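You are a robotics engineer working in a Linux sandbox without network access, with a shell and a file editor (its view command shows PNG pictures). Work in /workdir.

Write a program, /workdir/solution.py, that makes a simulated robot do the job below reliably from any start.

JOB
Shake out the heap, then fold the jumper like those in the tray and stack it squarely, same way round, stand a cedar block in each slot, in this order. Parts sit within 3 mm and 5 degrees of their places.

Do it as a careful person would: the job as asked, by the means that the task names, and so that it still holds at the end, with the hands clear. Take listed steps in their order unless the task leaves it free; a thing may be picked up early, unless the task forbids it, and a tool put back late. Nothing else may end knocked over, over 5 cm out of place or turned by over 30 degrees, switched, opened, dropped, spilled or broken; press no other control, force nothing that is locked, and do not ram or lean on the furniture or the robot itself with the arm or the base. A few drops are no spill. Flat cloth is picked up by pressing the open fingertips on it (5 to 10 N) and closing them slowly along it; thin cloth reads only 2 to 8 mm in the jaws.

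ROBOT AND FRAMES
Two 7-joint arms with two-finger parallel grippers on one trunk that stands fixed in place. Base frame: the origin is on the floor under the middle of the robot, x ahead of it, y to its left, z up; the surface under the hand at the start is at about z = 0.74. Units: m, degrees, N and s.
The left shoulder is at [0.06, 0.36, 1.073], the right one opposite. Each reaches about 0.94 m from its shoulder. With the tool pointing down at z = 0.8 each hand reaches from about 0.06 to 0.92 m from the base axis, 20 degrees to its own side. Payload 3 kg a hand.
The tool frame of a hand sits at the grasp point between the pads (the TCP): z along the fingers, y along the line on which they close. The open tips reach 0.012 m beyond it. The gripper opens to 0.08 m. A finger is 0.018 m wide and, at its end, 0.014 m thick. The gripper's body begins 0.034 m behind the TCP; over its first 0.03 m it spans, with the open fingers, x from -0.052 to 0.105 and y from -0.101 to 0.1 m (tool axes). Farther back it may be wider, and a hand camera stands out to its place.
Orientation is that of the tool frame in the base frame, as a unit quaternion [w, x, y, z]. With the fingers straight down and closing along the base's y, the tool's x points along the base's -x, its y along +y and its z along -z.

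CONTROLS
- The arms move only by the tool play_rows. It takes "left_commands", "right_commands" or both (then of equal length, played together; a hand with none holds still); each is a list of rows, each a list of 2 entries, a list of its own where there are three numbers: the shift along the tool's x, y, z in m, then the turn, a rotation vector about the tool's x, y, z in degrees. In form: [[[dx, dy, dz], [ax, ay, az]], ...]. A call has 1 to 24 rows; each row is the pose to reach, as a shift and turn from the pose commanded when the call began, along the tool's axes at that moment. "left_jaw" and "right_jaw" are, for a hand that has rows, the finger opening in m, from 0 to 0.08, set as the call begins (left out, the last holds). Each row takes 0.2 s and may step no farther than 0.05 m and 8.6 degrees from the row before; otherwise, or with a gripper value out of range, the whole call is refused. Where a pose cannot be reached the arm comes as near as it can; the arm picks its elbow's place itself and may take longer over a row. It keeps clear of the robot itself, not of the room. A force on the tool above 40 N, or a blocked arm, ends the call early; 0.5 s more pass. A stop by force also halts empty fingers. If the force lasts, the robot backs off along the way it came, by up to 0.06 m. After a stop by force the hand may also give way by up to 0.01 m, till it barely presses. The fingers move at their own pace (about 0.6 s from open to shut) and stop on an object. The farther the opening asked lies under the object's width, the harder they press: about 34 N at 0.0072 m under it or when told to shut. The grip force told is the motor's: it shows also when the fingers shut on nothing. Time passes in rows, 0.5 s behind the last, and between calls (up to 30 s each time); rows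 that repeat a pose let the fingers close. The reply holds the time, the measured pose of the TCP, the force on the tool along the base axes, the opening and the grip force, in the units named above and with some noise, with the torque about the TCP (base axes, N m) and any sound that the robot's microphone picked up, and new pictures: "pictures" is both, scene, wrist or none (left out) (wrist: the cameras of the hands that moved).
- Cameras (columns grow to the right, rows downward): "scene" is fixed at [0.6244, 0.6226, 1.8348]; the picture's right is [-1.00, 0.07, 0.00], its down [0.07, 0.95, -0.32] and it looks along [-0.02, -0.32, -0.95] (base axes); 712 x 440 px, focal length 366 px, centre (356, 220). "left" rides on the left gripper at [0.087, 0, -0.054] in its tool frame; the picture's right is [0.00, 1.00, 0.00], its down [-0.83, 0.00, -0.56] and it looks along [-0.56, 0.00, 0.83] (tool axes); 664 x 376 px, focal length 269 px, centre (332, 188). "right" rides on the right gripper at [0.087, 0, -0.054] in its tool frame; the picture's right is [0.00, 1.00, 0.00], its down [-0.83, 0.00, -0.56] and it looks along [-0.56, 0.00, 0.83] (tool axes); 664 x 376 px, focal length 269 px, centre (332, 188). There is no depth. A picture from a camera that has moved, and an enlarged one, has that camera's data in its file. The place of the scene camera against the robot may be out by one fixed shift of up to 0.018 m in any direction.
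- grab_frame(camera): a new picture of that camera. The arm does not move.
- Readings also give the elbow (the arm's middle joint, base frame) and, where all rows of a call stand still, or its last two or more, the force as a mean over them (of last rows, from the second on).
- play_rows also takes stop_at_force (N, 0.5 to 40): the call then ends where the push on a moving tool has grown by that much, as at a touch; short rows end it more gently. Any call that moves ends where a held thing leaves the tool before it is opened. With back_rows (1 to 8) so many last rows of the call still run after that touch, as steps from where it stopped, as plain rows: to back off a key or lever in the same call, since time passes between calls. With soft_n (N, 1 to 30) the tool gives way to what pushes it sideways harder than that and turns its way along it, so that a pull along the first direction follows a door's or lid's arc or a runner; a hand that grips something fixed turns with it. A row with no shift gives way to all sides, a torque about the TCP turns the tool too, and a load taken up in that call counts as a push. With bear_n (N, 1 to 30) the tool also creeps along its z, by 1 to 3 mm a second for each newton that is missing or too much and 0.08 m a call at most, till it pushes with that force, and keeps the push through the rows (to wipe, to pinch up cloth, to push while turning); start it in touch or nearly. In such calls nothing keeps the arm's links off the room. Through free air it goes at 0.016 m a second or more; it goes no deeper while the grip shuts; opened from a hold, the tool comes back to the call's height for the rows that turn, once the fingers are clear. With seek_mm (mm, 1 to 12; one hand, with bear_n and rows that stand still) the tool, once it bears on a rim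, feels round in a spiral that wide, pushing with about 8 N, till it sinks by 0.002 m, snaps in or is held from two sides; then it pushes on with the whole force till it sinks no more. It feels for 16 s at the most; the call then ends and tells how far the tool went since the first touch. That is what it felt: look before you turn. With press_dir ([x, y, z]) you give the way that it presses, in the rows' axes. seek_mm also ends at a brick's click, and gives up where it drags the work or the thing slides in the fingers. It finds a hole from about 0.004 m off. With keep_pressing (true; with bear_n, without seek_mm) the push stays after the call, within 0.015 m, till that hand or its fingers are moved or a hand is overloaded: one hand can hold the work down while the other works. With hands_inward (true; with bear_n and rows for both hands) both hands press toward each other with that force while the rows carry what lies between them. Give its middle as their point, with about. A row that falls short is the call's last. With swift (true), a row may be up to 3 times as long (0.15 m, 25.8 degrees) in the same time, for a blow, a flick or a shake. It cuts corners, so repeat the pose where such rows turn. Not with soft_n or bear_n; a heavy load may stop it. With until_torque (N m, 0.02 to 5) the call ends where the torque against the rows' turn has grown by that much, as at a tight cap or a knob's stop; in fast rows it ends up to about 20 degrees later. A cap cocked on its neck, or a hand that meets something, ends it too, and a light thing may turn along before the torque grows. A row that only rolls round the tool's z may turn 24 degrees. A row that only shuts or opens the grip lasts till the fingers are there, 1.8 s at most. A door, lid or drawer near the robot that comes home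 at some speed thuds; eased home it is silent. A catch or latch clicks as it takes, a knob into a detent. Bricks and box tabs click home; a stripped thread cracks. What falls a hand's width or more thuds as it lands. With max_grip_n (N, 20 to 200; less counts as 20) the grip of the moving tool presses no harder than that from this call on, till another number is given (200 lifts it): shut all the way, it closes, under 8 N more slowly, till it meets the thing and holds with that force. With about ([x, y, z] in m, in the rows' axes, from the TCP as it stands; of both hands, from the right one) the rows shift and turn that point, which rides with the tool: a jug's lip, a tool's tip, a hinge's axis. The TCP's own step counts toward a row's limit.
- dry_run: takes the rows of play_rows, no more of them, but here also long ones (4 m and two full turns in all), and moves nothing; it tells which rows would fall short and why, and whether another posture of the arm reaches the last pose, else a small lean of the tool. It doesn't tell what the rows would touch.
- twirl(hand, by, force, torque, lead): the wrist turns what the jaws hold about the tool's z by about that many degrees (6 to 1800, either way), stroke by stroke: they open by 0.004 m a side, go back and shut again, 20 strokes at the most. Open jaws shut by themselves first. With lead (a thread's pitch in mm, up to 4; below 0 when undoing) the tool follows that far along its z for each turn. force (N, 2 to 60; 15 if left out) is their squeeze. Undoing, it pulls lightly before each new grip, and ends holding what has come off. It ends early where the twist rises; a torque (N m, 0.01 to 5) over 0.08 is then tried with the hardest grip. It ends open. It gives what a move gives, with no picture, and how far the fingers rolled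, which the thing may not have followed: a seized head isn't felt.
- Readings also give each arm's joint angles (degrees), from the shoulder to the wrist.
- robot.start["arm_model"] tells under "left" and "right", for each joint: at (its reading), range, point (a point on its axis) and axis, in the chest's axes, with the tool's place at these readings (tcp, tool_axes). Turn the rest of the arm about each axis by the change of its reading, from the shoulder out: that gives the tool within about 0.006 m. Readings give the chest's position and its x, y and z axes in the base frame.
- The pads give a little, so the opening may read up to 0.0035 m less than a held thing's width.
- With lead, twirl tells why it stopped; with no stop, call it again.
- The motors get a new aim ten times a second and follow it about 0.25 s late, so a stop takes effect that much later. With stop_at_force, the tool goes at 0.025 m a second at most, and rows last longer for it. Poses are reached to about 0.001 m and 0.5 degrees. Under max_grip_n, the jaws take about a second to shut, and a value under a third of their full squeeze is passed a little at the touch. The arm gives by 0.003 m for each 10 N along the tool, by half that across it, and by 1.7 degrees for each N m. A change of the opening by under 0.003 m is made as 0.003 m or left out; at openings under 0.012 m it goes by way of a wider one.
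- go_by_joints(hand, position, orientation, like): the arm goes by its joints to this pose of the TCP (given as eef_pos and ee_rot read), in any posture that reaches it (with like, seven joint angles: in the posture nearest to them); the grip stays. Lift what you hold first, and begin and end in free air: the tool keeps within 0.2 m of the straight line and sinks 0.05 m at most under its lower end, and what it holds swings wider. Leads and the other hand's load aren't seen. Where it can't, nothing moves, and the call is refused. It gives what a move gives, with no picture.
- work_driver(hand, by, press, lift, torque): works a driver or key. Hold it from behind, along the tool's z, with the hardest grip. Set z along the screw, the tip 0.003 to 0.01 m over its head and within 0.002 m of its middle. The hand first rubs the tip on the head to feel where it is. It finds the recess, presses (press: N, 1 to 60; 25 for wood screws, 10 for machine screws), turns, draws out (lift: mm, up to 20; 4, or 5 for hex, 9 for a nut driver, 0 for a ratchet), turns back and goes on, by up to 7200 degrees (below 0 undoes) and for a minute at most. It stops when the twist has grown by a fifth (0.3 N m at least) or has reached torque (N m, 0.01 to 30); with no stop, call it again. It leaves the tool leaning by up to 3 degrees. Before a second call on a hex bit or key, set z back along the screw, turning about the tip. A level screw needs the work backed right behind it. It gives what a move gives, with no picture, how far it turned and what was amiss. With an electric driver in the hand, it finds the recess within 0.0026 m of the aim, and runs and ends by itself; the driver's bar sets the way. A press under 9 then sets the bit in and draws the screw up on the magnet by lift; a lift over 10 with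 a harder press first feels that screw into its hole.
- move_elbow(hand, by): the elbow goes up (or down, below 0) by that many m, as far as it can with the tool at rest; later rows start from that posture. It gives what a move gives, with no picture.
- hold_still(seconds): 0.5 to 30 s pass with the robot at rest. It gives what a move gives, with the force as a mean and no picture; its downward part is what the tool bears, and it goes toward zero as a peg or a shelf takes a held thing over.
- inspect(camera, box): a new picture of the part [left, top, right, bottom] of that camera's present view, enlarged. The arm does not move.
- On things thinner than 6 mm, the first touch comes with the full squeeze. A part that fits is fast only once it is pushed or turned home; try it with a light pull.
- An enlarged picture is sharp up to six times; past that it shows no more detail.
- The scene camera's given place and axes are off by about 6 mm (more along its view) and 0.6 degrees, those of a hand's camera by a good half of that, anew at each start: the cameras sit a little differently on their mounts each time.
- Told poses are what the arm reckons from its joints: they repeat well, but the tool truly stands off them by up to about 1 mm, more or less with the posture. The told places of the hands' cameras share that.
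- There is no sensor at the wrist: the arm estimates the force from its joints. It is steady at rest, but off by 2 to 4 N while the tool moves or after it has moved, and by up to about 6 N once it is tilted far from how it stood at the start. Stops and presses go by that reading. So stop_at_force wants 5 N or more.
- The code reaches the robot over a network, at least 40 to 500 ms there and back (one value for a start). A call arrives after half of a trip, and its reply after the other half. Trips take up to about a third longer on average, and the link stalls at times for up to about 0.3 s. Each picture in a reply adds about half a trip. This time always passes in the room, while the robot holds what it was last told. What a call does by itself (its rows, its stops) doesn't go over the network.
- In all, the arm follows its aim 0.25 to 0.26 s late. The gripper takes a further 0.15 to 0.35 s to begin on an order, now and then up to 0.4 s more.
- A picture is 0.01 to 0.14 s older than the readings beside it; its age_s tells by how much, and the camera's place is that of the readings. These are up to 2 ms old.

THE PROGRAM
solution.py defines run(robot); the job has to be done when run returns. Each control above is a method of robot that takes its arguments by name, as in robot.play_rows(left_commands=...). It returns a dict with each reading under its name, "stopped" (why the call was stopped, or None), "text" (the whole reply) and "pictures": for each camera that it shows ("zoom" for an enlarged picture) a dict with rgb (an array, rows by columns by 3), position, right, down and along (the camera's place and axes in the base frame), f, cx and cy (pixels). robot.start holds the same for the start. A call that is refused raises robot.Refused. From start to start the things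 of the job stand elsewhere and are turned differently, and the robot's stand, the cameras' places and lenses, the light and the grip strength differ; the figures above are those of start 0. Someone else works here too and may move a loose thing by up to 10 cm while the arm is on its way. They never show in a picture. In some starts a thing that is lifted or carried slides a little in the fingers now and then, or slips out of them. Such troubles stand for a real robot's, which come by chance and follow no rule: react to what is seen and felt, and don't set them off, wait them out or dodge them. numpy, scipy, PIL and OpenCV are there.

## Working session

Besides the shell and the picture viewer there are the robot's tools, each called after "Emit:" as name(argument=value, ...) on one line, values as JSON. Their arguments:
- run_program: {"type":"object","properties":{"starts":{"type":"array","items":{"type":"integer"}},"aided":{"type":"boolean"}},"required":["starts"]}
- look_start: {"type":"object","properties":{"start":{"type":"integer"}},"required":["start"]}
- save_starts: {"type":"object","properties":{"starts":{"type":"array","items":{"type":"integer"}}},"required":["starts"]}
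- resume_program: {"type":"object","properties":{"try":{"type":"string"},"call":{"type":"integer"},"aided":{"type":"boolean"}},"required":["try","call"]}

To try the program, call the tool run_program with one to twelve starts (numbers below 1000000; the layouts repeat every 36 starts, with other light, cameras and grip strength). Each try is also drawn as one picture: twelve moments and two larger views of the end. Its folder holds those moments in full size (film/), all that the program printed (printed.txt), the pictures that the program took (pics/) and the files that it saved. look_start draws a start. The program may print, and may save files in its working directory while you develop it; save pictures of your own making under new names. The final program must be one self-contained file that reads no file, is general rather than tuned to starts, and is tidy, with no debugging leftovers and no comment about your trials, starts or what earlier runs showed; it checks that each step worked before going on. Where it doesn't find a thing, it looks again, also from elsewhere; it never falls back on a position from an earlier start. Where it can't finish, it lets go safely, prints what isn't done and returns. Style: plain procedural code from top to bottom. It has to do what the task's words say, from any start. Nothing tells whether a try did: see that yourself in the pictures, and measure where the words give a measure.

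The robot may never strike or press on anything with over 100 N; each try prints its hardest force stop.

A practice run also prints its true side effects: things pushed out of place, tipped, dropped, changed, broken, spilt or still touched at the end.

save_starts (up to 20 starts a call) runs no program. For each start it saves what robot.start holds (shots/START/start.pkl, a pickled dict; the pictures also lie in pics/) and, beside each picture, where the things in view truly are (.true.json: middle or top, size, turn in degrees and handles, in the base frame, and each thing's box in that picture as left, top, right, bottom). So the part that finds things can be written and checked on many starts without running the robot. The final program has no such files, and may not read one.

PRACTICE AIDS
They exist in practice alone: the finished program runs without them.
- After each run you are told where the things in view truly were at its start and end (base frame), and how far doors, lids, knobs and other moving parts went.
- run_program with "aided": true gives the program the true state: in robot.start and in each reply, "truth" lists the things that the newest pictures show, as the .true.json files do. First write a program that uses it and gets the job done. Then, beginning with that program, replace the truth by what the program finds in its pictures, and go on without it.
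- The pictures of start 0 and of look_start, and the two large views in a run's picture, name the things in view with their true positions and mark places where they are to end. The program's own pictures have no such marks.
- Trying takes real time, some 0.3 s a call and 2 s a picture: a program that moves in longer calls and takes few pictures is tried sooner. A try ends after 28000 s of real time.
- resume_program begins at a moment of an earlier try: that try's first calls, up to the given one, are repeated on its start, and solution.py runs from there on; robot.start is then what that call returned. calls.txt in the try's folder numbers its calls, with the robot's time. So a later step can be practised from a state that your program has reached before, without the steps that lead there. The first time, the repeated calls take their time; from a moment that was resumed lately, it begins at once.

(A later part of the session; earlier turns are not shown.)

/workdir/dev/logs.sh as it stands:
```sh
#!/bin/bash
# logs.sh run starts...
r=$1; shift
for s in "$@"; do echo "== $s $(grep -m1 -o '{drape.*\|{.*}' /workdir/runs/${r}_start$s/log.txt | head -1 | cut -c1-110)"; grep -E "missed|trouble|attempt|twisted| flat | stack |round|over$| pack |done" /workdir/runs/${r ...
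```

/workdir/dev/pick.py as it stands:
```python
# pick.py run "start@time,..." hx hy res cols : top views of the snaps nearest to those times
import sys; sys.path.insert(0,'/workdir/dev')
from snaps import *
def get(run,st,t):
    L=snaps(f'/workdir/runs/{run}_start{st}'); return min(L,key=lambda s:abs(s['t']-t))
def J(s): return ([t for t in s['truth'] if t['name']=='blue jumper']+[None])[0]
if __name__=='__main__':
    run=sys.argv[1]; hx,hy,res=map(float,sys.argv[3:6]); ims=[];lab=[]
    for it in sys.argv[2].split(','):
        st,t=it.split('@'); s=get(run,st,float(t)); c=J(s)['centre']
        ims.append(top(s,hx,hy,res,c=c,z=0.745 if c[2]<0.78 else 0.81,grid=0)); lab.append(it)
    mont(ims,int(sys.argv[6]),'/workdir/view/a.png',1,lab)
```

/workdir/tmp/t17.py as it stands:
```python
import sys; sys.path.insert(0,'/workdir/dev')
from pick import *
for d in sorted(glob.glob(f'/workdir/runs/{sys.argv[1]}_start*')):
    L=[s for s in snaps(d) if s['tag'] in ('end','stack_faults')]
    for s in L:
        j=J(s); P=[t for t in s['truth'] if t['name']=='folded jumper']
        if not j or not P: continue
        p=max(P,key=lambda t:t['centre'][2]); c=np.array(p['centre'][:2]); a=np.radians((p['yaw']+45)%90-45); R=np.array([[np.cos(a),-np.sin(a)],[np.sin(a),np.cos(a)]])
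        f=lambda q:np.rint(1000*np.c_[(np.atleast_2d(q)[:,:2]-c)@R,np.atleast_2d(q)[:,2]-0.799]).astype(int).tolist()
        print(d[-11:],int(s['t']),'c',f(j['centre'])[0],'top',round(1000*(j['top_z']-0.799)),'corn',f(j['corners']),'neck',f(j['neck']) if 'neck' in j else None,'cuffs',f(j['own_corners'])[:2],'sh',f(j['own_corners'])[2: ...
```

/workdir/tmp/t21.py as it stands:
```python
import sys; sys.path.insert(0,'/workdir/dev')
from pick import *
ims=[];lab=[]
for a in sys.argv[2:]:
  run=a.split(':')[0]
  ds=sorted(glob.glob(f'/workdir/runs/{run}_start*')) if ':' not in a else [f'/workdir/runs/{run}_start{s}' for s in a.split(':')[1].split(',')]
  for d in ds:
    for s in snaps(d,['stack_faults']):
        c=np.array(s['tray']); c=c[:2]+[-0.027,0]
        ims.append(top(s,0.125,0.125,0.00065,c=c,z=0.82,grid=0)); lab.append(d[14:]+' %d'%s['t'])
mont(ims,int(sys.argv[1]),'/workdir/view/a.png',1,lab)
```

Emit:
run_program(starts=[0,34,21,17,22,2,20,26,18,25,31,33], aided=true)

```text
start 0: the program ran to its end; ended at 502 s after 223 calls; force stops 0; side effects: none; picture: runs/016_start0/film.png
truly, at the start (base frame, m): blue jumper middle [0.727, 0.697, 0.767], its own corners (two of the hem, then the upper outer ends) [[0.707, 0.607, 0.742], [0.67, 0.812, 0.744], [0.732, 0.75, 0.744], [0.781, 0.69, 0.741]], the middle of its top edge [0.665, 0.693, 0.742], 19% lying open; cedar block middle [0.681, -0.026, 0.773], turned -12.0 degrees; cedar block middle [0.724, -0.016, 0.773], turned -90.0 degrees; cedar block middle [0.66, -0.084, 0.773], turned -90.0 degrees; cedar block middle [0.73, -0.072, 0.773], turned -151.0 degrees; folded jumper middle [0.406, -0.058, 0.786], turned -89.0 degrees; woollens tray middle [0.432, -0.06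, 0.755], turned -90.0 degrees; folded jumper middle [0.403, -0.059, 0.761], turned -91.0 degrees; cedar block board middle [0.692, -0.05, 0.746], turned -90.0 degrees
truly, at the end (base frame, m): blue jumper middle [0.383, -0.062, 0.813], its own corners (two of the hem, then the upper outer ends) [[0.477, -0.003, 0.806], [0.454, -0.062, 0.806], [0.427, -0.138, 0.811], [0.426, -0.025, 0.807]], the middle of its top edge [0.481, -0.066, 0.803], 23% lying open; cedar block middle [0.681, -0.026, 0.773], turned -12.0 degrees; cedar block middle [0.724, -0.016, 0.773], turned -90.0 degrees; cedar block middle [0.66, -0.084, 0.773], turned -90.0 degrees; cedar block middle [0.73, -0.072, 0.773], turned -151.0 degrees; folded jumper middle [0.406, -0.058, 0.786], turned -89.0 degrees; folded jumper middle [0.403, -0.059, 0.761], turned -91.0 degrees; woollens tray middle [0.432, -0.06, 0.755], turned -90.0 degrees

start 34: the program ran to its end; ended at 401 s after 159 calls; force stops 0; side effects: none; picture: runs/016_start34/film.png
truly, at the start (base frame, m): blue jumper middle [0.794, 0.602, 0.766], its own corners (two of the hem, then the upper outer ends) [[0.795, 0.509, 0.742], [0.713, 0.701, 0.744], [0.787, 0.655, 0.744], [0.848, 0.607, 0.741]], the middle of its top edge [0.735, 0.583, 0.742], 19% lying open; cedar block middle [0.66, -0.116, 0.773], turned -90.0 degrees; cedar block middle [0.724, -0.116, 0.773], turned -90.0 degrees; cedar block middle [0.682, -0.18, 0.773], turned -116.0 degrees; cedar block middle [0.724, -0.184, 0.773], turned -90.0 degrees; cedar block board middle [0.692, -0.15, 0.746], turned -90.0 degrees; woollens tray middle [0.432, -0.16, 0.755], turned -90.0 degrees; folded jumper middle [0.406, -0.158,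 0.786], turned -89.0 degrees; folded jumper middle [0.403, -0.159, 0.761], turned -91.0 degrees; towel middle [0.761, -0.512, 0.76], its own corners [[0.815, -0.598, 0.741], [0.81, -0.5, 0.741], [0.722, -0.445, 0.741], [0.694, -0.516, 0.741]], 17% lying open
truly, at the end (base frame, m): blue jumper middle [0.391, -0.163, 0.814], its own corners (two of the hem, then the upper outer ends) [[0.46, -0.179, 0.813], [0.471, -0.154, 0.81], [0.401, -0.241, 0.809], [0.422, -0.115, 0.804]], the middle of its top edge [0.489, -0.156, 0.817], 22% lying open; cedar block middle [0.66, -0.116, 0.773], turned -90.0 degrees; cedar block middle [0.724, -0.116, 0.773], turned -90.0 degrees; cedar block middle [0.682, -0.18, 0.773], turned -116.0 degrees; cedar block middle [0.724, -0.184, 0.773], turned -90.0 degrees; folded jumper middle [0.406, -0.158, 0.786], turned -89.0 degrees; folded jumper middle [0.403, -0.159, 0.761], turned -91.0 degrees; woollens tray middle [0.432, -0.16, 0.755], turned -90.0 degrees

start 21: the program ran to its end; ended at 487 s after 186 calls; force stops 0; side effects: none; picture: runs/016_start21/film.png
truly, at the start (base frame, m): blue jumper middle [0.683, 0.062, 0.766], its own corners (two of the hem, then the upper outer ends) [[0.712, -0.027, 0.742], [0.575, 0.131, 0.744], [0.659, 0.11, 0.744], [0.733, 0.083, 0.741]], the middle of its top edge [0.632, 0.025, 0.742], 19% lying open; cedar block middle [0.61, -0.666, 0.773], turned -90.0 degrees; cedar block middle [0.674, -0.666, 0.773], turned -90.0 degrees; cedar block middle [0.61, -0.734, 0.773], turned -90.0 degrees; cedar block middle [0.674, -0.734, 0.773], turned -90.0 degrees; folded jumper middle [0.356, -0.708, 0.786], turned -89.0 degrees; folded jumper middle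 [0.353, -0.709, 0.761], turned -91.0 degrees; woollens tray middle [0.382, -0.71, 0.755], turned -90.0 degrees
truly, at the end (base frame, m): blue jumper middle [0.349, -0.701, 0.814], its own corners (two of the hem, then the upper outer ends) [[0.409, -0.707, 0.808], [0.415, -0.683, 0.812], [0.399, -0.782, 0.816], [0.346, -0.655, 0.806]], the middle of its top edge [0.457, -0.697, 0.798], 23% lying open; cedar block middle [0.61, -0.666, 0.773], turned -90.0 degrees; cedar block middle [0.674, -0.666, 0.773], turned -90.0 degrees; cedar block middle [0.61, -0.734, 0.773], turned -90.0 degrees; cedar block middle [0.674, -0.734, 0.773], turned -90.0 degrees; folded jumper middle [0.359, -0.708, 0.786], turned -89.0 degrees; folded jumper middle [0.356, -0.71, 0.761], turned -90.0 degrees; woollens tray middle [0.385, -0.71, 0.755], turned -90.0 degrees; cedar block board middle [0.642, -0.7, 0.746], turned -90.0 degrees

start 17: the program ran to its end; ended at 384 s after 158 calls; force stops 0; side effects: none; picture: runs/016_start17/film.png
truly, at the start (base frame, m): blue jumper middle [0.83, 0.41, 0.766], its own corners (two of the hem, then the upper outer ends) [[0.86, 0.322, 0.742], [0.721, 0.478, 0.744], [0.806, 0.457, 0.744], [0.879, 0.432, 0.741]], the middle of its top edge [0.779, 0.373, 0.742], 19% lying open; cedar block middle [0.729, -0.289, 0.773], turned 88.0 degrees; cedar block middle [0.774, -0.266, 0.773], turned -90.0 degrees; cedar block middle [0.819, -0.219, 0.765], turned 143.0 degrees; cedar block middle [0.75, -0.343, 0.773], turned -46.0 degrees; folded jumper middle [0.456, -0.308, 0.786], turned -89.0 degrees; woollens tray middle [0.482, -0.31, 0.755], turned -90.0 degrees; folded jumper middle [0.453, -0.309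, 0.761], turned -91.0 degrees; cedar block board middle [0.742, -0.3, 0.746], turned -90.0 degrees
truly, at the end (base frame, m): blue jumper middle [0.436, -0.309, 0.813], its own corners (two of the hem, then the upper outer ends) [[0.533, -0.296, 0.807], [0.475, -0.281, 0.815], [0.494, -0.354, 0.804], [0.471, -0.289, 0.817]], the middle of its top edge [0.528, -0.304, 0.818], 23% lying open; cedar block middle [0.729, -0.289, 0.773], turned 88.0 degrees; cedar block middle [0.774, -0.266, 0.773], turned -90.0 degrees; cedar block middle [0.819, -0.219, 0.765], turned 143.0 degrees; cedar block middle [0.75, -0.343, 0.773], turned -46.0 degrees; folded jumper middle [0.456, -0.308, 0.786], turned -89.0 degrees; folded jumper middle [0.453, -0.309, 0.761], turned -91.0 degrees; woollens tray middle [0.482, -0.31, 0.755], turned -90.0 degrees

start 22: the program ran to its end; ended at 384 s after 163 calls; force stops 1, the hardest at 40 N; side effects: none; picture: runs/016_start22/film.png
truly, at the start (base frame, m): blue jumper middle [0.829, 0.337, 0.767], its own corners (two of the hem, then the upper outer ends) [[0.818, 0.245, 0.742], [0.761, 0.446, 0.744], [0.828, 0.391, 0.744], [0.883, 0.335, 0.741]], the middle of its top edge [0.767, 0.327, 0.742], 19% lying open; cedar block middle [0.71, -0.316, 0.773], turned -90.0 degrees; cedar block middle [0.774, -0.316, 0.773], turned -90.0 degrees; cedar block middle [0.73, -0.38, 0.773], turned -96.0 degrees; cedar block middle [0.785, -0.388, 0.773], turned 147.0 degrees; folded jumper middle [0.456, -0.358, 0.786], turned -89.0 degrees; folded jumper middle [0.453, -0.359, 0.761], turned -91.0 degrees
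truly, at the end (base frame, m): blue jumper middle [0.437, -0.355, 0.813], its own corners (two of the hem, then the upper outer ends) [[0.538, -0.328, 0.811], [0.502, -0.343, 0.813], [0.478, -0.403, 0.805], [0.454, -0.287, 0.817]], the middle of its top edge [0.523, -0.346, 0.814], 24% lying open; cedar block middle [0.71, -0.316, 0.773], turned -90.0 degrees; cedar block middle [0.774, -0.316, 0.773], turned -90.0 degrees; cedar block middle [0.73, -0.38, 0.773], turned -96.0 degrees; cedar block middle [0.785, -0.388, 0.773], turned 147.0 degrees; folded jumper middle [0.455, -0.358, 0.786], turned -89.0 degrees; folded jumper middle [0.453, -0.359, 0.761], turned -91.0 degrees; woollens tray middle [0.482, -0.36, 0.755], turned -90.0 degrees

start 2: the program ran to its end; ended at 386 s after 183 calls; force stops 0; side effects: none; picture: runs/016_start2/film.png
truly, at the start (base frame, m): blue jumper middle [0.747, 0.297, 0.766], its own corners (two of the hem, then the upper outer ends) [[0.776, 0.209, 0.742], [0.639, 0.366, 0.744], [0.723, 0.345, 0.744], [0.797, 0.319, 0.741]], the middle of its top edge [0.696, 0.261, 0.742], 19% lying open; cedar block middle [0.677, -0.438, 0.773], turned 142.0 degrees; cedar block middle [0.723, -0.419, 0.773], turned -92.0 degrees; cedar block middle [0.657, -0.485, 0.773], turned -92.0 degrees; cedar block middle [0.721, -0.487, 0.773], turned -92.0 degrees; folded jumper middle [0.406, -0.458, 0.786], turned -89.0 degrees; woollens tray middle [0.432, -0.46, 0.755], turned -90.0 degrees; folded jumper middle [0.403, -0.459, 0.761], turned -91.0 degrees; cedar block board middle [0.69, -0.452, 0.746], turned -92.0 degrees
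truly, at the end (base frame, m): blue jumper middle [0.401, -0.458, 0.805], its own corners (two of the hem, then the upper outer ends) [[0.493, -0.437, 0.806], [0.479, -0.476, 0.803], [0.427, -0.555, 0.811], [0.383, -0.413, 0.821]], the middle of its top edge [0.503, -0.432, 0.805], 23% lying open; cedar block middle [0.677, -0.438, 0.773], turned 142.0 degrees; cedar block middle [0.723, -0.419, 0.773], turned -92.0 degrees; cedar block middle [0.657, -0.485, 0.773], turned -92.0 degrees; cedar block middle [0.721, -0.487, 0.773], turned -92.0 degrees; folded jumper middle [0.467, -0.456, 0.786], turned -88.0 degrees; folded jumper middle [0.443, -0.459, 0.761], turned -90.0 degrees; woollens tray middle [0.433, -0.46, 0.755], turned -90.0 degrees
Not done neatly: the jumper is stacked, but it reaches over the pile's edge.

start 20: the program ran to its end; ended at 516 s after 233 calls; force stops 0; side effects: none; picture: runs/016_start20/film.png
truly, at the start (base frame, m): blue jumper middle [0.728, 0.232, 0.766], its own corners (two of the hem, then the upper outer ends) [[0.764, 0.147, 0.742], [0.615, 0.294, 0.744], [0.701, 0.279, 0.744], [0.776, 0.258, 0.741]], the middle of its top edge [0.68, 0.193, 0.742], 19% lying open; cedar block middle [0.61, -0.416, 0.773], turned -90.0 degrees; cedar block middle [0.674, -0.416, 0.773], turned -90.0 degrees; cedar block middle [0.61, -0.484, 0.773], turned -90.0 degrees; cedar block middle [0.652, -0.49, 0.773], turned 107.0 degrees; folded jumper middle [0.356, -0.458, 0.786], turned -89.0 degrees; woollens tray middle [0.382, -0.46, 0.755], turned -90.0 degrees; folded jumper middle [0.353, -0.459, 0.761], turned -91.0 degrees; cedar block board middle [0.642, -0.45, 0.746], turned -90.0 degrees
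truly, at the end (base frame, m): blue jumper middle [0.352, -0.467, 0.812], its own corners (two of the hem, then the upper outer ends) [[0.463, -0.451, 0.794], [0.445, -0.47, 0.809], [0.343, -0.538, 0.809], [0.367, -0.375, 0.818]], the middle of its top edge [0.425, -0.498, 0.815], 24% lying open; cedar block middle [0.61, -0.416, 0.773], turned -90.0 degrees; cedar block middle [0.674, -0.416, 0.773], turned -90.0 degrees; cedar block middle [0.61, -0.484, 0.773], turned -90.0 degrees; cedar block middle [0.652, -0.49, 0.773], turned 107.0 degrees; folded jumper middle [0.356, -0.458, 0.786], turned -89.0 degrees; folded jumper middle [0.353, -0.459, 0.761], turned -91.0 degrees; woollens tray middle [0.382, -0.46, 0.755], turned -90.0 degrees; cedar block board middle [0.642, -0.45, 0.746], turned -90.0 degrees
Not done neatly: the jumper is stacked, but its collar does not show in the middle.
Not done neatly: the jumper is stacked, but it is not smooth.
Not done neatly: the jumper is stacked, but it reaches over the pile's edge.

start 26: the program ran to its end; ended at 291 s after 127 calls; force stops 1, the hardest at 40 N; side effects: none; picture: runs/016_start26/film.png
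truly, at the start (base frame, m): blue jumper middle [0.706, 0.459, 0.766], its own corners (two of the hem, then the upper outer ends) [[0.724, 0.368, 0.742], [0.607, 0.542, 0.744], [0.688, 0.51, 0.744], [0.758, 0.474, 0.741]], the middle of its top edge [0.65, 0.43, 0.742], 19% lying open; cedar block middle [0.66, -0.216, 0.773], turned -90.0 degrees; cedar block middle [0.724, -0.216, 0.773], turned -90.0 degrees; cedar block middle [0.685, -0.269, 0.773], turned 97.0 degrees; cedar block middle [0.726, -0.273, 0.773], turned 77.0 degrees; cedar block board middle [0.692, -0.25, 0.746], turned -90.0 degrees; folded jumper middle [0.406, -0.258, 0.786], turned -89.0 degrees; woollens tray middle [0.432, -0.26, 0.755], turned -90.0 degrees; folded jumper middle [0.403, -0.259, 0.761], turned -91.0 degrees
truly, at the end (base frame, m): blue jumper middle [0.378, -0.258, 0.814], its own corners (two of the hem, then the upper outer ends) [[0.452, -0.27, 0.806], [0.427, -0.241, 0.811], [0.429, -0.331, 0.81], [0.414, -0.191, 0.817]], the middle of its top edge [0.478, -0.256, 0.803], 22% lying open; cedar block middle [0.66, -0.216, 0.773], turned -90.0 degrees; cedar block middle [0.724, -0.216, 0.773], turned -90.0 degrees; cedar block middle [0.685, -0.269, 0.773], turned 97.0 degrees; cedar block middle [0.726, -0.273, 0.773], turned 77.0 degrees; folded jumper middle [0.406, -0.258, 0.786], turned -89.0 degrees; folded jumper middle [0.403, -0.259, 0.761], turned -91.0 degrees; woollens tray middle [0.432, -0.26, 0.755], turned -90.0 degrees

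start 18: the program ran to its end; ended at 388 s after 197 calls; force stops 7, the hardest at 40 N; side effects: none; picture: runs/016_start18/film.png
truly, at the start (base frame, m): blue jumper middle [0.769, 0.168, 0.766], its own corners (two of the hem, then the upper outer ends) [[0.764, 0.075, 0.742], [0.694, 0.272, 0.744], [0.765, 0.221, 0.744], [0.823, 0.17, 0.741]], the middle of its top edge [0.708, 0.153, 0.742], 18% lying open; cedar block middle [0.66, -0.516, 0.773], turned -90.0 degrees; cedar block middle [0.724, -0.516, 0.773], turned -90.0 degrees; cedar block middle [0.676, -0.583, 0.773], turned -7.0 degrees; cedar block middle [0.724, -0.584, 0.773], turned -90.0 degrees; folded jumper middle [0.406, -0.558, 0.786], turned -89.0 degrees; folded jumper middle [0.403, -0.559, 0.761], turned -91.0 degrees; woollens tray middle [0.432, -0.56, 0.755], turned -90.0 degrees
truly, at the end (base frame, m): blue jumper middle [0.537, -0.03, 0.766], its own corners (two of the hem, then the upper outer ends) [[0.639, -0.03, 0.741], [0.488, -0.041, 0.743], [0.505, 0.025, 0.77], [0.539, -0.01, 0.751]], the middle of its top edge [0.496, -0.041, 0.751], 15% lying open; cedar block middle [0.66, -0.516, 0.773], turned -90.0 degrees; cedar block middle [0.724, -0.516, 0.773], turned -90.0 degrees; cedar block middle [0.676, -0.583, 0.773], turned -7.0 degrees; cedar block middle [0.724, -0.584, 0.773], turned -90.0 degrees; folded jumper middle [0.406, -0.558, 0.786], turned -89.0 degrees; folded jumper middle [0.403, -0.559, 0.761], turned -91.0 degrees; woollens tray middle [0.432, -0.56, 0.755], turned -90.0 degrees
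Not done: folding and stacking the jumper, standing the blocks; the jumper does not come to lie flat.

start 25: the program ran to its end; ended at 555 s after 244 calls; force stops 0; side effects: none; picture: runs/016_start25/film.png
truly, at the start (base frame, m): blue jumper middle [0.734, 0.403, 0.766], its own corners (two of the hem, then the upper outer ends) [[0.737, 0.31, 0.742], [0.651, 0.501, 0.744], [0.726, 0.456, 0.744], [0.788, 0.409, 0.741]], the middle of its top edge [0.675, 0.383, 0.742], 19% lying open; cedar block middle [0.652, -0.267, 0.773], turned -87.0 degrees; cedar block middle [0.716, -0.263, 0.773], turned -87.0 degrees; cedar block middle [0.656, -0.335, 0.773], turned -87.0 degrees; cedar block middle [0.703, -0.341, 0.773], turned -86.0 degrees; folded jumper middle [0.406, -0.308, 0.786], turned -89.0 degrees; woollens tray middle [0.432, -0.31, 0.755], turned -90.0 degrees; folded jumper middle [0.403, -0.309, 0.761], turned -91.0 degrees; cedar block board middle [0.686, -0.299, 0.746], turned -87.0 degrees
truly, at the end (base frame, m): blue jumper middle [0.396, -0.302, 0.813], its own corners (two of the hem, then the upper outer ends) [[0.499, -0.268, 0.81], [0.5, -0.297, 0.815], [0.414, -0.404, 0.809], [0.377, -0.227, 0.81]], the middle of its top edge [0.464, -0.28, 0.813], 24% lying open; cedar block middle [0.652, -0.267, 0.773], turned -87.0 degrees; cedar block middle [0.716, -0.263, 0.773], turned -87.0 degrees; cedar block middle [0.656, -0.335, 0.773], turned -87.0 degrees; cedar block middle [0.703, -0.341, 0.773], turned -86.0 degrees; folded jumper middle [0.406, -0.308, 0.786], turned -89.0 degrees; folded jumper middle [0.403, -0.309, 0.761], turned -91.0 degrees; woollens tray middle [0.432, -0.31, 0.755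], turned -90.0 degrees
Not done neatly: the jumper is stacked, but its collar does not show in the middle.

start 31: the program ran to its end; ended at 437 s after 206 calls; force stops 4, the hardest at 40 N; side effects: none; picture: runs/016_start31/film.png
truly, at the start (base frame, m): blue jumper middle [0.739, 0.347, 0.767], its own corners (two of the hem, then the upper outer ends) [[0.713, 0.258, 0.742], [0.689, 0.466, 0.744], [0.747, 0.4, 0.744], [0.792, 0.337, 0.741]], the middle of its top edge [0.676, 0.347, 0.742], 19% lying open; cedar block middle [0.66, -0.366, 0.773], turned -90.0 degrees; cedar block middle [0.724, -0.366, 0.773], turned -90.0 degrees; cedar block middle [0.66, -0.434, 0.773], turned -90.0 degrees; cedar block middle [0.724, -0.434, 0.773], turned -90.0 degrees; folded jumper middle [0.406, -0.408, 0.786], turned -89.0 degrees; folded jumper middle [0.403, -0.409, 0.761], turned -91.0 degrees; woollens tray middle [0.432, -0.41, 0.755], turned -90.0 degrees; cedar block board middle [0.692, -0.4, 0.746], turned -90.0 degrees
truly, at the end (base frame, m): blue jumper middle [0.624, 0.134, 0.747], its own corners (two of the hem, then the upper outer ends) [[0.679, -0.192, 0.742], [0.698, 0.436, 0.748], [0.522, 0.294, 0.741], [0.533, -0.021, 0.749]], the middle of its top edge [0.465, 0.135, 0.742], 76% lying open; cedar block middle [0.66, -0.366, 0.773], turned -90.0 degrees; cedar block middle [0.724, -0.366, 0.773], turned -90.0 degrees; cedar block middle [0.66, -0.434, 0.773], turned -90.0 degrees; cedar block middle [0.724, -0.434, 0.773], turned -90.0 degrees; folded jumper middle [0.406, -0.408, 0.786], turned -89.0 degrees; folded jumper middle [0.403, -0.409, 0.761], turned -91.0 degrees; woollens tray middle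 [0.432, -0.41, 0.755], turned -90.0 degrees
Not done: folding and stacking the jumper, standing the blocks; the jumper does not come to lie flat.

start 33: the program ran to its end; ended at 408 s after 199 calls; force stops 10, the hardest at 40 N; side effects: none; picture: runs/016_start33/film.png
truly, at the start (base frame, m): blue jumper middle [0.696, 0.497, 0.766], its own corners (two of the hem, then the upper outer ends) [[0.718, 0.407, 0.742], [0.594, 0.575, 0.744], [0.677, 0.547, 0.744], [0.748, 0.514, 0.741]], the middle of its top edge [0.642, 0.465, 0.742], 19% lying open; cedar block middle [0.662, -0.211, 0.773], turned -93.0 degrees; cedar block middle [0.716, -0.236, 0.773], turned 3.0 degrees; cedar block middle [0.658, -0.279, 0.773], turned -93.0 degrees; cedar block middle [0.722, -0.282, 0.773], turned -93.0 degrees; folded jumper middle [0.406, -0.258, 0.786], turned -89.0 degrees; woollens tray middle [0.432, -0.26, 0.755], turned -90.0 degrees; folded jumper middle [0.403, -0.259, 0.761], turned -91.0 degrees; cedar block board middle [0.692, -0.246, 0.746], turned -93.0 degrees
truly, at the end (base frame, m): blue jumper middle [0.529, 0.174, 0.767], its own corners (two of the hem, then the upper outer ends) [[0.631, 0.226, 0.747], [0.477, 0.14, 0.743], [0.511, 0.223, 0.767], [0.549, 0.135, 0.741]], the middle of its top edge [0.499, 0.167, 0.76], 14% lying open; cedar block middle [0.662, -0.211, 0.773], turned -93.0 degrees; cedar block middle [0.716, -0.236, 0.773], turned 3.0 degrees; cedar block middle [0.658, -0.279, 0.773], turned -93.0 degrees; cedar block middle [0.722, -0.282, 0.773], turned -93.0 degrees; folded jumper middle [0.406, -0.258, 0.786], turned -89.0 degrees; folded jumper middle [0.403, -0.259, 0.761],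 turned -91.0 degrees; woollens tray middle [0.432, -0.26, 0.755], turned -90.0 degrees
Not done: folding and stacking the jumper, standing the blocks; the jumper does not come to lie flat.
```

```bash
cd /workdir; dev/logs.sh 016 0 34 21 17 22 2 20 26 18 25 31 33; python3 tmp/t17.py 016; python3 tmp/t21.py 5 016
```

```text
== 0 {drape: -20, rise: 0.7500, high: 1, heap: 0, cuff: [0.3000, 0.0200], rounds: 1, time: 340, tries: 5}
  12.9 bench [0.4624, 0.3397] {drape: -20, rise: 0.7500, high: 1, heap: 0, cuff: [0.3000, 0.0200], rounds: 1, time: 340, tries: 5}
  83.9 twisted False
 123.2 trouble the hem does not lie straight
 185.9 twisted False
 245.1 attempt move an arm cannot follow its way
 298.3 flat [0.4214, 0.3239, 5.5011] [0.028, -0.035] 6.4977 [0.0008, 0.0027] [0.0045, 0.0053] 
 424.7 attempt move an arm cannot follow its way
 443.0 pack [0.6937, 0.3495, 8.1301] [0.1867, 0.189] 0.8984 
 494.3 stack 0.0742 0.0090 0.0020 0.0093 [-0.0020, 0.0000, 0.0080, 0.0080] 
 494.3 round 0 []
 501.9 done
== 34 {drape: -10, rise: 0.5000, high: 1, heap: 0, cuff: [0.3000, 0.0200], rounds: 1, time: 340, tries: 5}
  13.4 bench [0.4805, 0.2786] {drape: -10, rise: 0.5000, high: 1, heap: 0, cuff: [0.3000, 0.0200], rounds: 1, time: 340, tries: 5}
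  90.7 twisted False
 205.6 flat [0.4492, 0.2787, -0.9985] [0.017, -0.018] 2.6085 [0.0013, 0.0009] [0.0025, 0.0011] 
 337.6 pack [0.7198, 0.2706, -0.0] [0.172, 0.182] 0.9562 
 392.4 stack 0.0661 0.0170 -0.0020 0.0099 [-0.0037, -0.0049, -0.0011, 0.0107] 
 392.4 round 0 []
 400.8 done
== 21 {drape: -10, rise: 0.7500, high: 1, heap: 0, cuff: [0.3000, 0.0200], rounds: 1, time: 340, tries: 5}
  15.7 bench [0.52, -0.11] {drape: -10, rise: 0.7500, high: 1, heap: 0, cuff: [0.3000, 0.0200], rounds: 1, time: 340, tries: 5}
  92.5 twisted True
 219.1 flat [0.4327, -0.1215, 5.4099] [-0.004, -0.028] 5.3517 [0.0012, 0.0019] [0.0023, 0.0016] 
 400.4 pack [0.6867, -0.104, 10.1247] [0.1749, 0.1919] 0.8816 
 455.9 stack 0.0501 -0.0110 -0.0070 0.0079 [0.0060, 0.0060, -0.0020, -0.0020] 
 455.9 round 0 []
 487.2 done
== 17 {drape: -30, rise: 0.7500, high: 1, heap: 0, cuff: [0.3000, 0.0200], rounds: 1, time: 340, tries: 5}
  12.0 bench [0.52, 0.16] {drape: -30, rise: 0.7500, high: 1, heap: 0, cuff: [0.3000, 0.0200], rounds: 1, time: 340, tries: 5}
  77.9 twisted False
 189.9 flat [0.4306, 0.1769, 0.2791] [0.0, -0.007] 0.7489 [0.0017, 0.0012] [0.0019, 0.0015] 
 325.3 pack [0.7017, 0.1712, -3.9909] [0.1807, 0.19] 0.9222 
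 375.2 stack 0.0473 0.0060 -0.0030 0.0086 [-0.0040, -0.0040, 0.0020, 0.0080] 
 375.2 round 0 []
 384.1 done
== 22 {drape: -30, rise: 0.5000, high: 1, heap: 0, cuff: [0.3000, 0.0200], rounds: 1, time: 340, tries: 5}
  13.5 bench [0.52, 0.16] {drape: -30, rise: 0.5000, high: 1, heap: 0, cuff: [0.3000, 0.0200], rounds: 1, time: 340, tries: 5}
  85.3 twisted False
 193.6 flat [0.4615, 0.1486, 2.7912] [0.004, -0.028] 5.5083 [0.0009, 0.0011] [0.0027, 0.0022] 
 318.1 pack [0.7261, 0.1567, 2.3859] [0.1827, 0.1932] 0.9294 
 374.6 stack 0.0644 0.0200 -0.0130 0.0183 [-0.0020, -0.0020, -0.0000, 0.0080] 
 374.6 round 0 []
 384.2 done
== 2 {drape: -40, rise: 0.7500, high: 1, heap: 0, cuff: [0.3000, 0.0200], rounds: 1, time: 340, tries: 5}
  11.4 bench [0.52, 0.0803] {drape: -40, rise: 0.7500, high: 1, heap: 0, cuff: [0.3000, 0.0200], rounds: 1, time: 340, tries: 5}
  74.6 twisted True
 182.9 flat [0.4325, 0.0821, 5.6998] [0.001, -0.033] 9.3498 [0.0015, 0.0024] [0.0016, 0.0016] 
 326.8 pack [0.687, 0.106, 12.308] [0.1793, 0.2104] 0.8620 
 378.6 stack 0.0350 -0.0070 -0.0180 0.0179 [0.0540, 0.0040, -0.0140, 0.0120] 
 378.6 round 0 [it reaches over the pile's edge]
 386.1 done
== 20 {drape: -45, rise: 0.5000, high: 0, heap: 0, cuff: [0.3000, 0.0200], rounds: 1, time: 340, tries: 5}
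  11.7 bench [0.52, 0.0775] {drape: -45, rise: 0.5000, high: 0, heap: 0, cuff: [0.3000, 0.0200], rounds: 1, time: 340, tries: 5}
  77.0 trouble the hem does not lie straight
 142.4 trouble the hem does not lie straight
 208.0 twisted False
 320.8 flat [0.4285, 0.0696, 5.9274] [0.017, -0.015] 3.4908 [0.0023, 0.0041] [0.0023, 0.003] 
 456.3 pack [0.6837, 0.0979, 2.8624] [0.1805, 0.2039] 0.9201 
 508.3 stack 0.0553 0.0230 0.0280 0.0252 [0.0203, -0.0014, 0.0006, 0.0099] 
 508.3 round 0 [its collar does not show in the middle, it is not smooth, it reaches over the pile's edge]
 515.7 done
== 26 {drape: -45, rise: 0.7500, high: 0, heap: 0, cuff: [0.3000, 0.0200], rounds: 1, time: 340, tries: 5}
  11.9 bench [0.52, 0.1794] {drape: -45, rise: 0.7500, high: 0, heap: 0, cuff: [0.3000, 0.0200], rounds: 1, time: 340, tries: 5}
  79.9 twisted False
 108.5 flat [0.4498, 0.1474, 3.7105] [0.001, -0.027] 4.4076 [0.0012, 0.0014] [0.0034, 0.0015] 
 233.5 pack [0.7285, 0.1639, 11.0035] [0.1865, 0.1992] 0.9221 
 282.3 stack 0.0554 0.0100 -0.0070 0.0151 [-0.0020, 0.0020, 0.0060, -0.0000] 
 282.3 round 0 []
 290.8 done
== 18 {drape: -40, rise: 0.7500, high: 0, heap: 1, cuff: [0.3000, 0.0200], rounds: 1, time: 340, tries: 5}
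  13.9 bench [0.52, -0.0203] {drape: -40, rise: 0.7500, high: 0, heap: 1, cuff: [0.3000, 0.0200], rounds: 1, time: 340, tries: 5}
  64.2 missed take_end
  84.3 missed take_end
 102.7 missed take_end
 121.2 trouble no cloth is between the pads
 148.0 missed take_end
 165.4 missed take_end
 184.3 missed take_end
 203.6 trouble no cloth is between the pads
 232.6 missed take_end
 250.1 missed take_end
 267.8 missed take_end
 287.6 trouble no cloth is between the pads
 314.6 missed take_end
 332.9 missed take_end
 350.5 missed take_end
 370.7 trouble no cloth is between the pads
 380.9 round trouble the jumper does not come to lie flat
 380.9 round 0 the jumper does not come to lie flat
 388.2 done
== 25 {drape: -40, rise: 0.5000, high: 0, heap: 1, cuff: [0.3000, 0.0200], rounds: 1, time: 340, tries: 5}
  11.3 bench [0.52, 0.16] {drape: -40, rise: 0.5000, high: 0, heap: 1, cuff: [0.3000, 0.0200], rounds: 1, time: 340, tries: 5}
  69.6 trouble the jumper is not to be seen
 118.9 trouble the jumper is not to be seen
 170.5 trouble the jumper is not to be seen
 251.6 twisted False
 362.2 flat [0.4613, 0.1255, 2.9764] [0.025, -0.011] 1.3938 [0.0017, 0.0014] [0.0025, 0.0026] 
 496.9 pack [0.7034, 0.1319, 0.7957] [0.1659, 0.2003] 0.8898 
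 546.6 stack 0.0226 0.0190 -0.0200 0.0146 [0.0060, 0.0080, -0.0020, 0.0080] 
 546.6 round 0 [its collar does not show in the middle]
 554.9 done
== 31 {drape: -40, rise: 0.7500, high: 0, heap: 1, cuff: [0.3000, 0.0200], rounds: 1, time: 340, tries: 5}
  11.8 bench [0.52, 0.1294] {drape: -40, rise: 0.7500, high: 0, heap: 1, cuff: [0.3000, 0.0200], rounds: 1, time: 340, tries: 5}
  61.8 missed take_end
  78.9 missed take_end
  96.1 missed take_end
 113.8 trouble no cloth is between the pads
 143.6 missed take_end
 162.7 missed take_end
 179.9 missed take_end
 197.9 trouble no cloth is between the pads
 238.5 trouble the jumper is not to be seen
 323.3 twisted False
 424.8 flat [0.4629, 0.1339, -0.1802] [0.027, -0.001] 1.6483 [0.0036, 0.0023] [0.0017, 0.0017] 
 427.3 round trouble the jumper does not come to lie flat
 427.3 round 0 the jumper does not come to lie flat
 436.4 done
== 33 {drape: -40, rise: 0.7500, high: 0, heap: 1, cuff: [0.3000, 0.0200], rounds: 1, time: 340, tries: 5}
  12.7 bench [0.52, 0.1771] {drape: -40, rise: 0.7500, high: 0, heap: 1, cuff: [0.3000, 0.0200], rounds: 1, time: 340, tries: 5}
  67.5 missed take_end
  86.7 missed take_end
 105.9 missed take_end
 124.4 trouble no cloth is between the pads
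 154.7 missed take_end
 173.5 missed take_end
 191.6 missed take_end
 211.3 trouble no cloth is between the pads
 247.5 missed take_end
 265.0 missed take_end
 285.2 missed take_end
 303.9 trouble no cloth is between the pads
 333.5 missed take_end
 350.8 missed take_end
 371.0 missed take_end
 389.8 trouble no cloth is between the pads
 401.0 round trouble the jumper does not come to lie flat
 401.0 round 0 the jumper does not come to lie flat
 408.3 done
/016_start0 487 c [-23, -4, 14] top 44 corn [[-79, 87, 11], [-105, -95, 15], [54, -99, 5], [79, 90, 11]] neck [[75, -9, 4]] cuffs [[72, 54, 7], [48, -5, 7]] sh [[20, -80, 12], [21, 33, 8]]
016_start17 367 c [-20, -1, 14] top 39 corn [[-91, 89, 21], [-84, -92, 10], [68, -100, 4], [73, 88, 10]] neck [[72, 3, 19]] cuffs [[77, 11, 8], [19, 27, 16]] sh [[37, -47, 5], [15, 19, 18]]
/016_start2 371 c [-66, 0, 6] top 37 corn [[-142, -83, -21], [-8, -104, 3], [41, 80, 2], [-121, 92, -5]] neck [[37, 23, 6]] cuffs [[27, 18, 7], [11, -20, 4]] sh [[-43, -98, 12], [-82, 46, 22]]
016_start20 499 c [-4, -9, 13] top 40 corn [[-68, 93, 19], [-78, -103, 16], [105, -81, 6], [89, 85, 9]] neck [[68, -41, 16]] cuffs [[107, 5, -5], [89, -14, 10]] sh [[-14, -80, 10], [12, 83, 19]]
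016_start21 447 c [-11, 8, 15] top 46 corn [[-78, -80, 14], [78, -73, 27], [92, 89, 10], [-62, 100, 19]] neck [[97, 9, -1]] cuffs [[49, 0, 8], [55, 24, 13]] sh [[38, -75, 17], [-12, 54, 7]]
016_start22 366 c [-18, 3, 14] top 41 corn [[-88, -89, 18], [73, -100, 2], [96, 80, 9], [-80, 91, 15]] neck [[68, 11, 15]] cuffs [[84, 29, 12], [47, 14, 14]] sh [[22, -45, 6], [0, 71, 18]]
016_start25 539 c [-10, 6, 14] top 44 corn [[-91, 86, 23], [-66, -92, 17], [90, -83, 2], [97, 91, 6]] neck [[58, 27, 14]] cuffs [[94, 38, 11], [94, 9, 16]] sh [[6, -96, 10], [-28, 81, 11]]
016_start26 274 c [-28, 0, 15] top 39 corn [[-99, -87, 23], [52, -96, 2], [80, 82, 8], [-87, 97, 18]] neck [[72, 1, 4]] cuffs [[46, -13, 7], [21, 17, 12]] sh [[22, -73, 11], [9, 67, 18]]
016_start34 384 c [-15, -5, 15] top 44 corn [[-88, 77, 22], [-84, -94, 18], [74, -105, 6], [82, 78, 6]] neck [[83, 1, 18]] cuffs [[54, -22, 14], [65, 3, 11]] sh [[-6, -83, 10], [17, 43, 5]]
```

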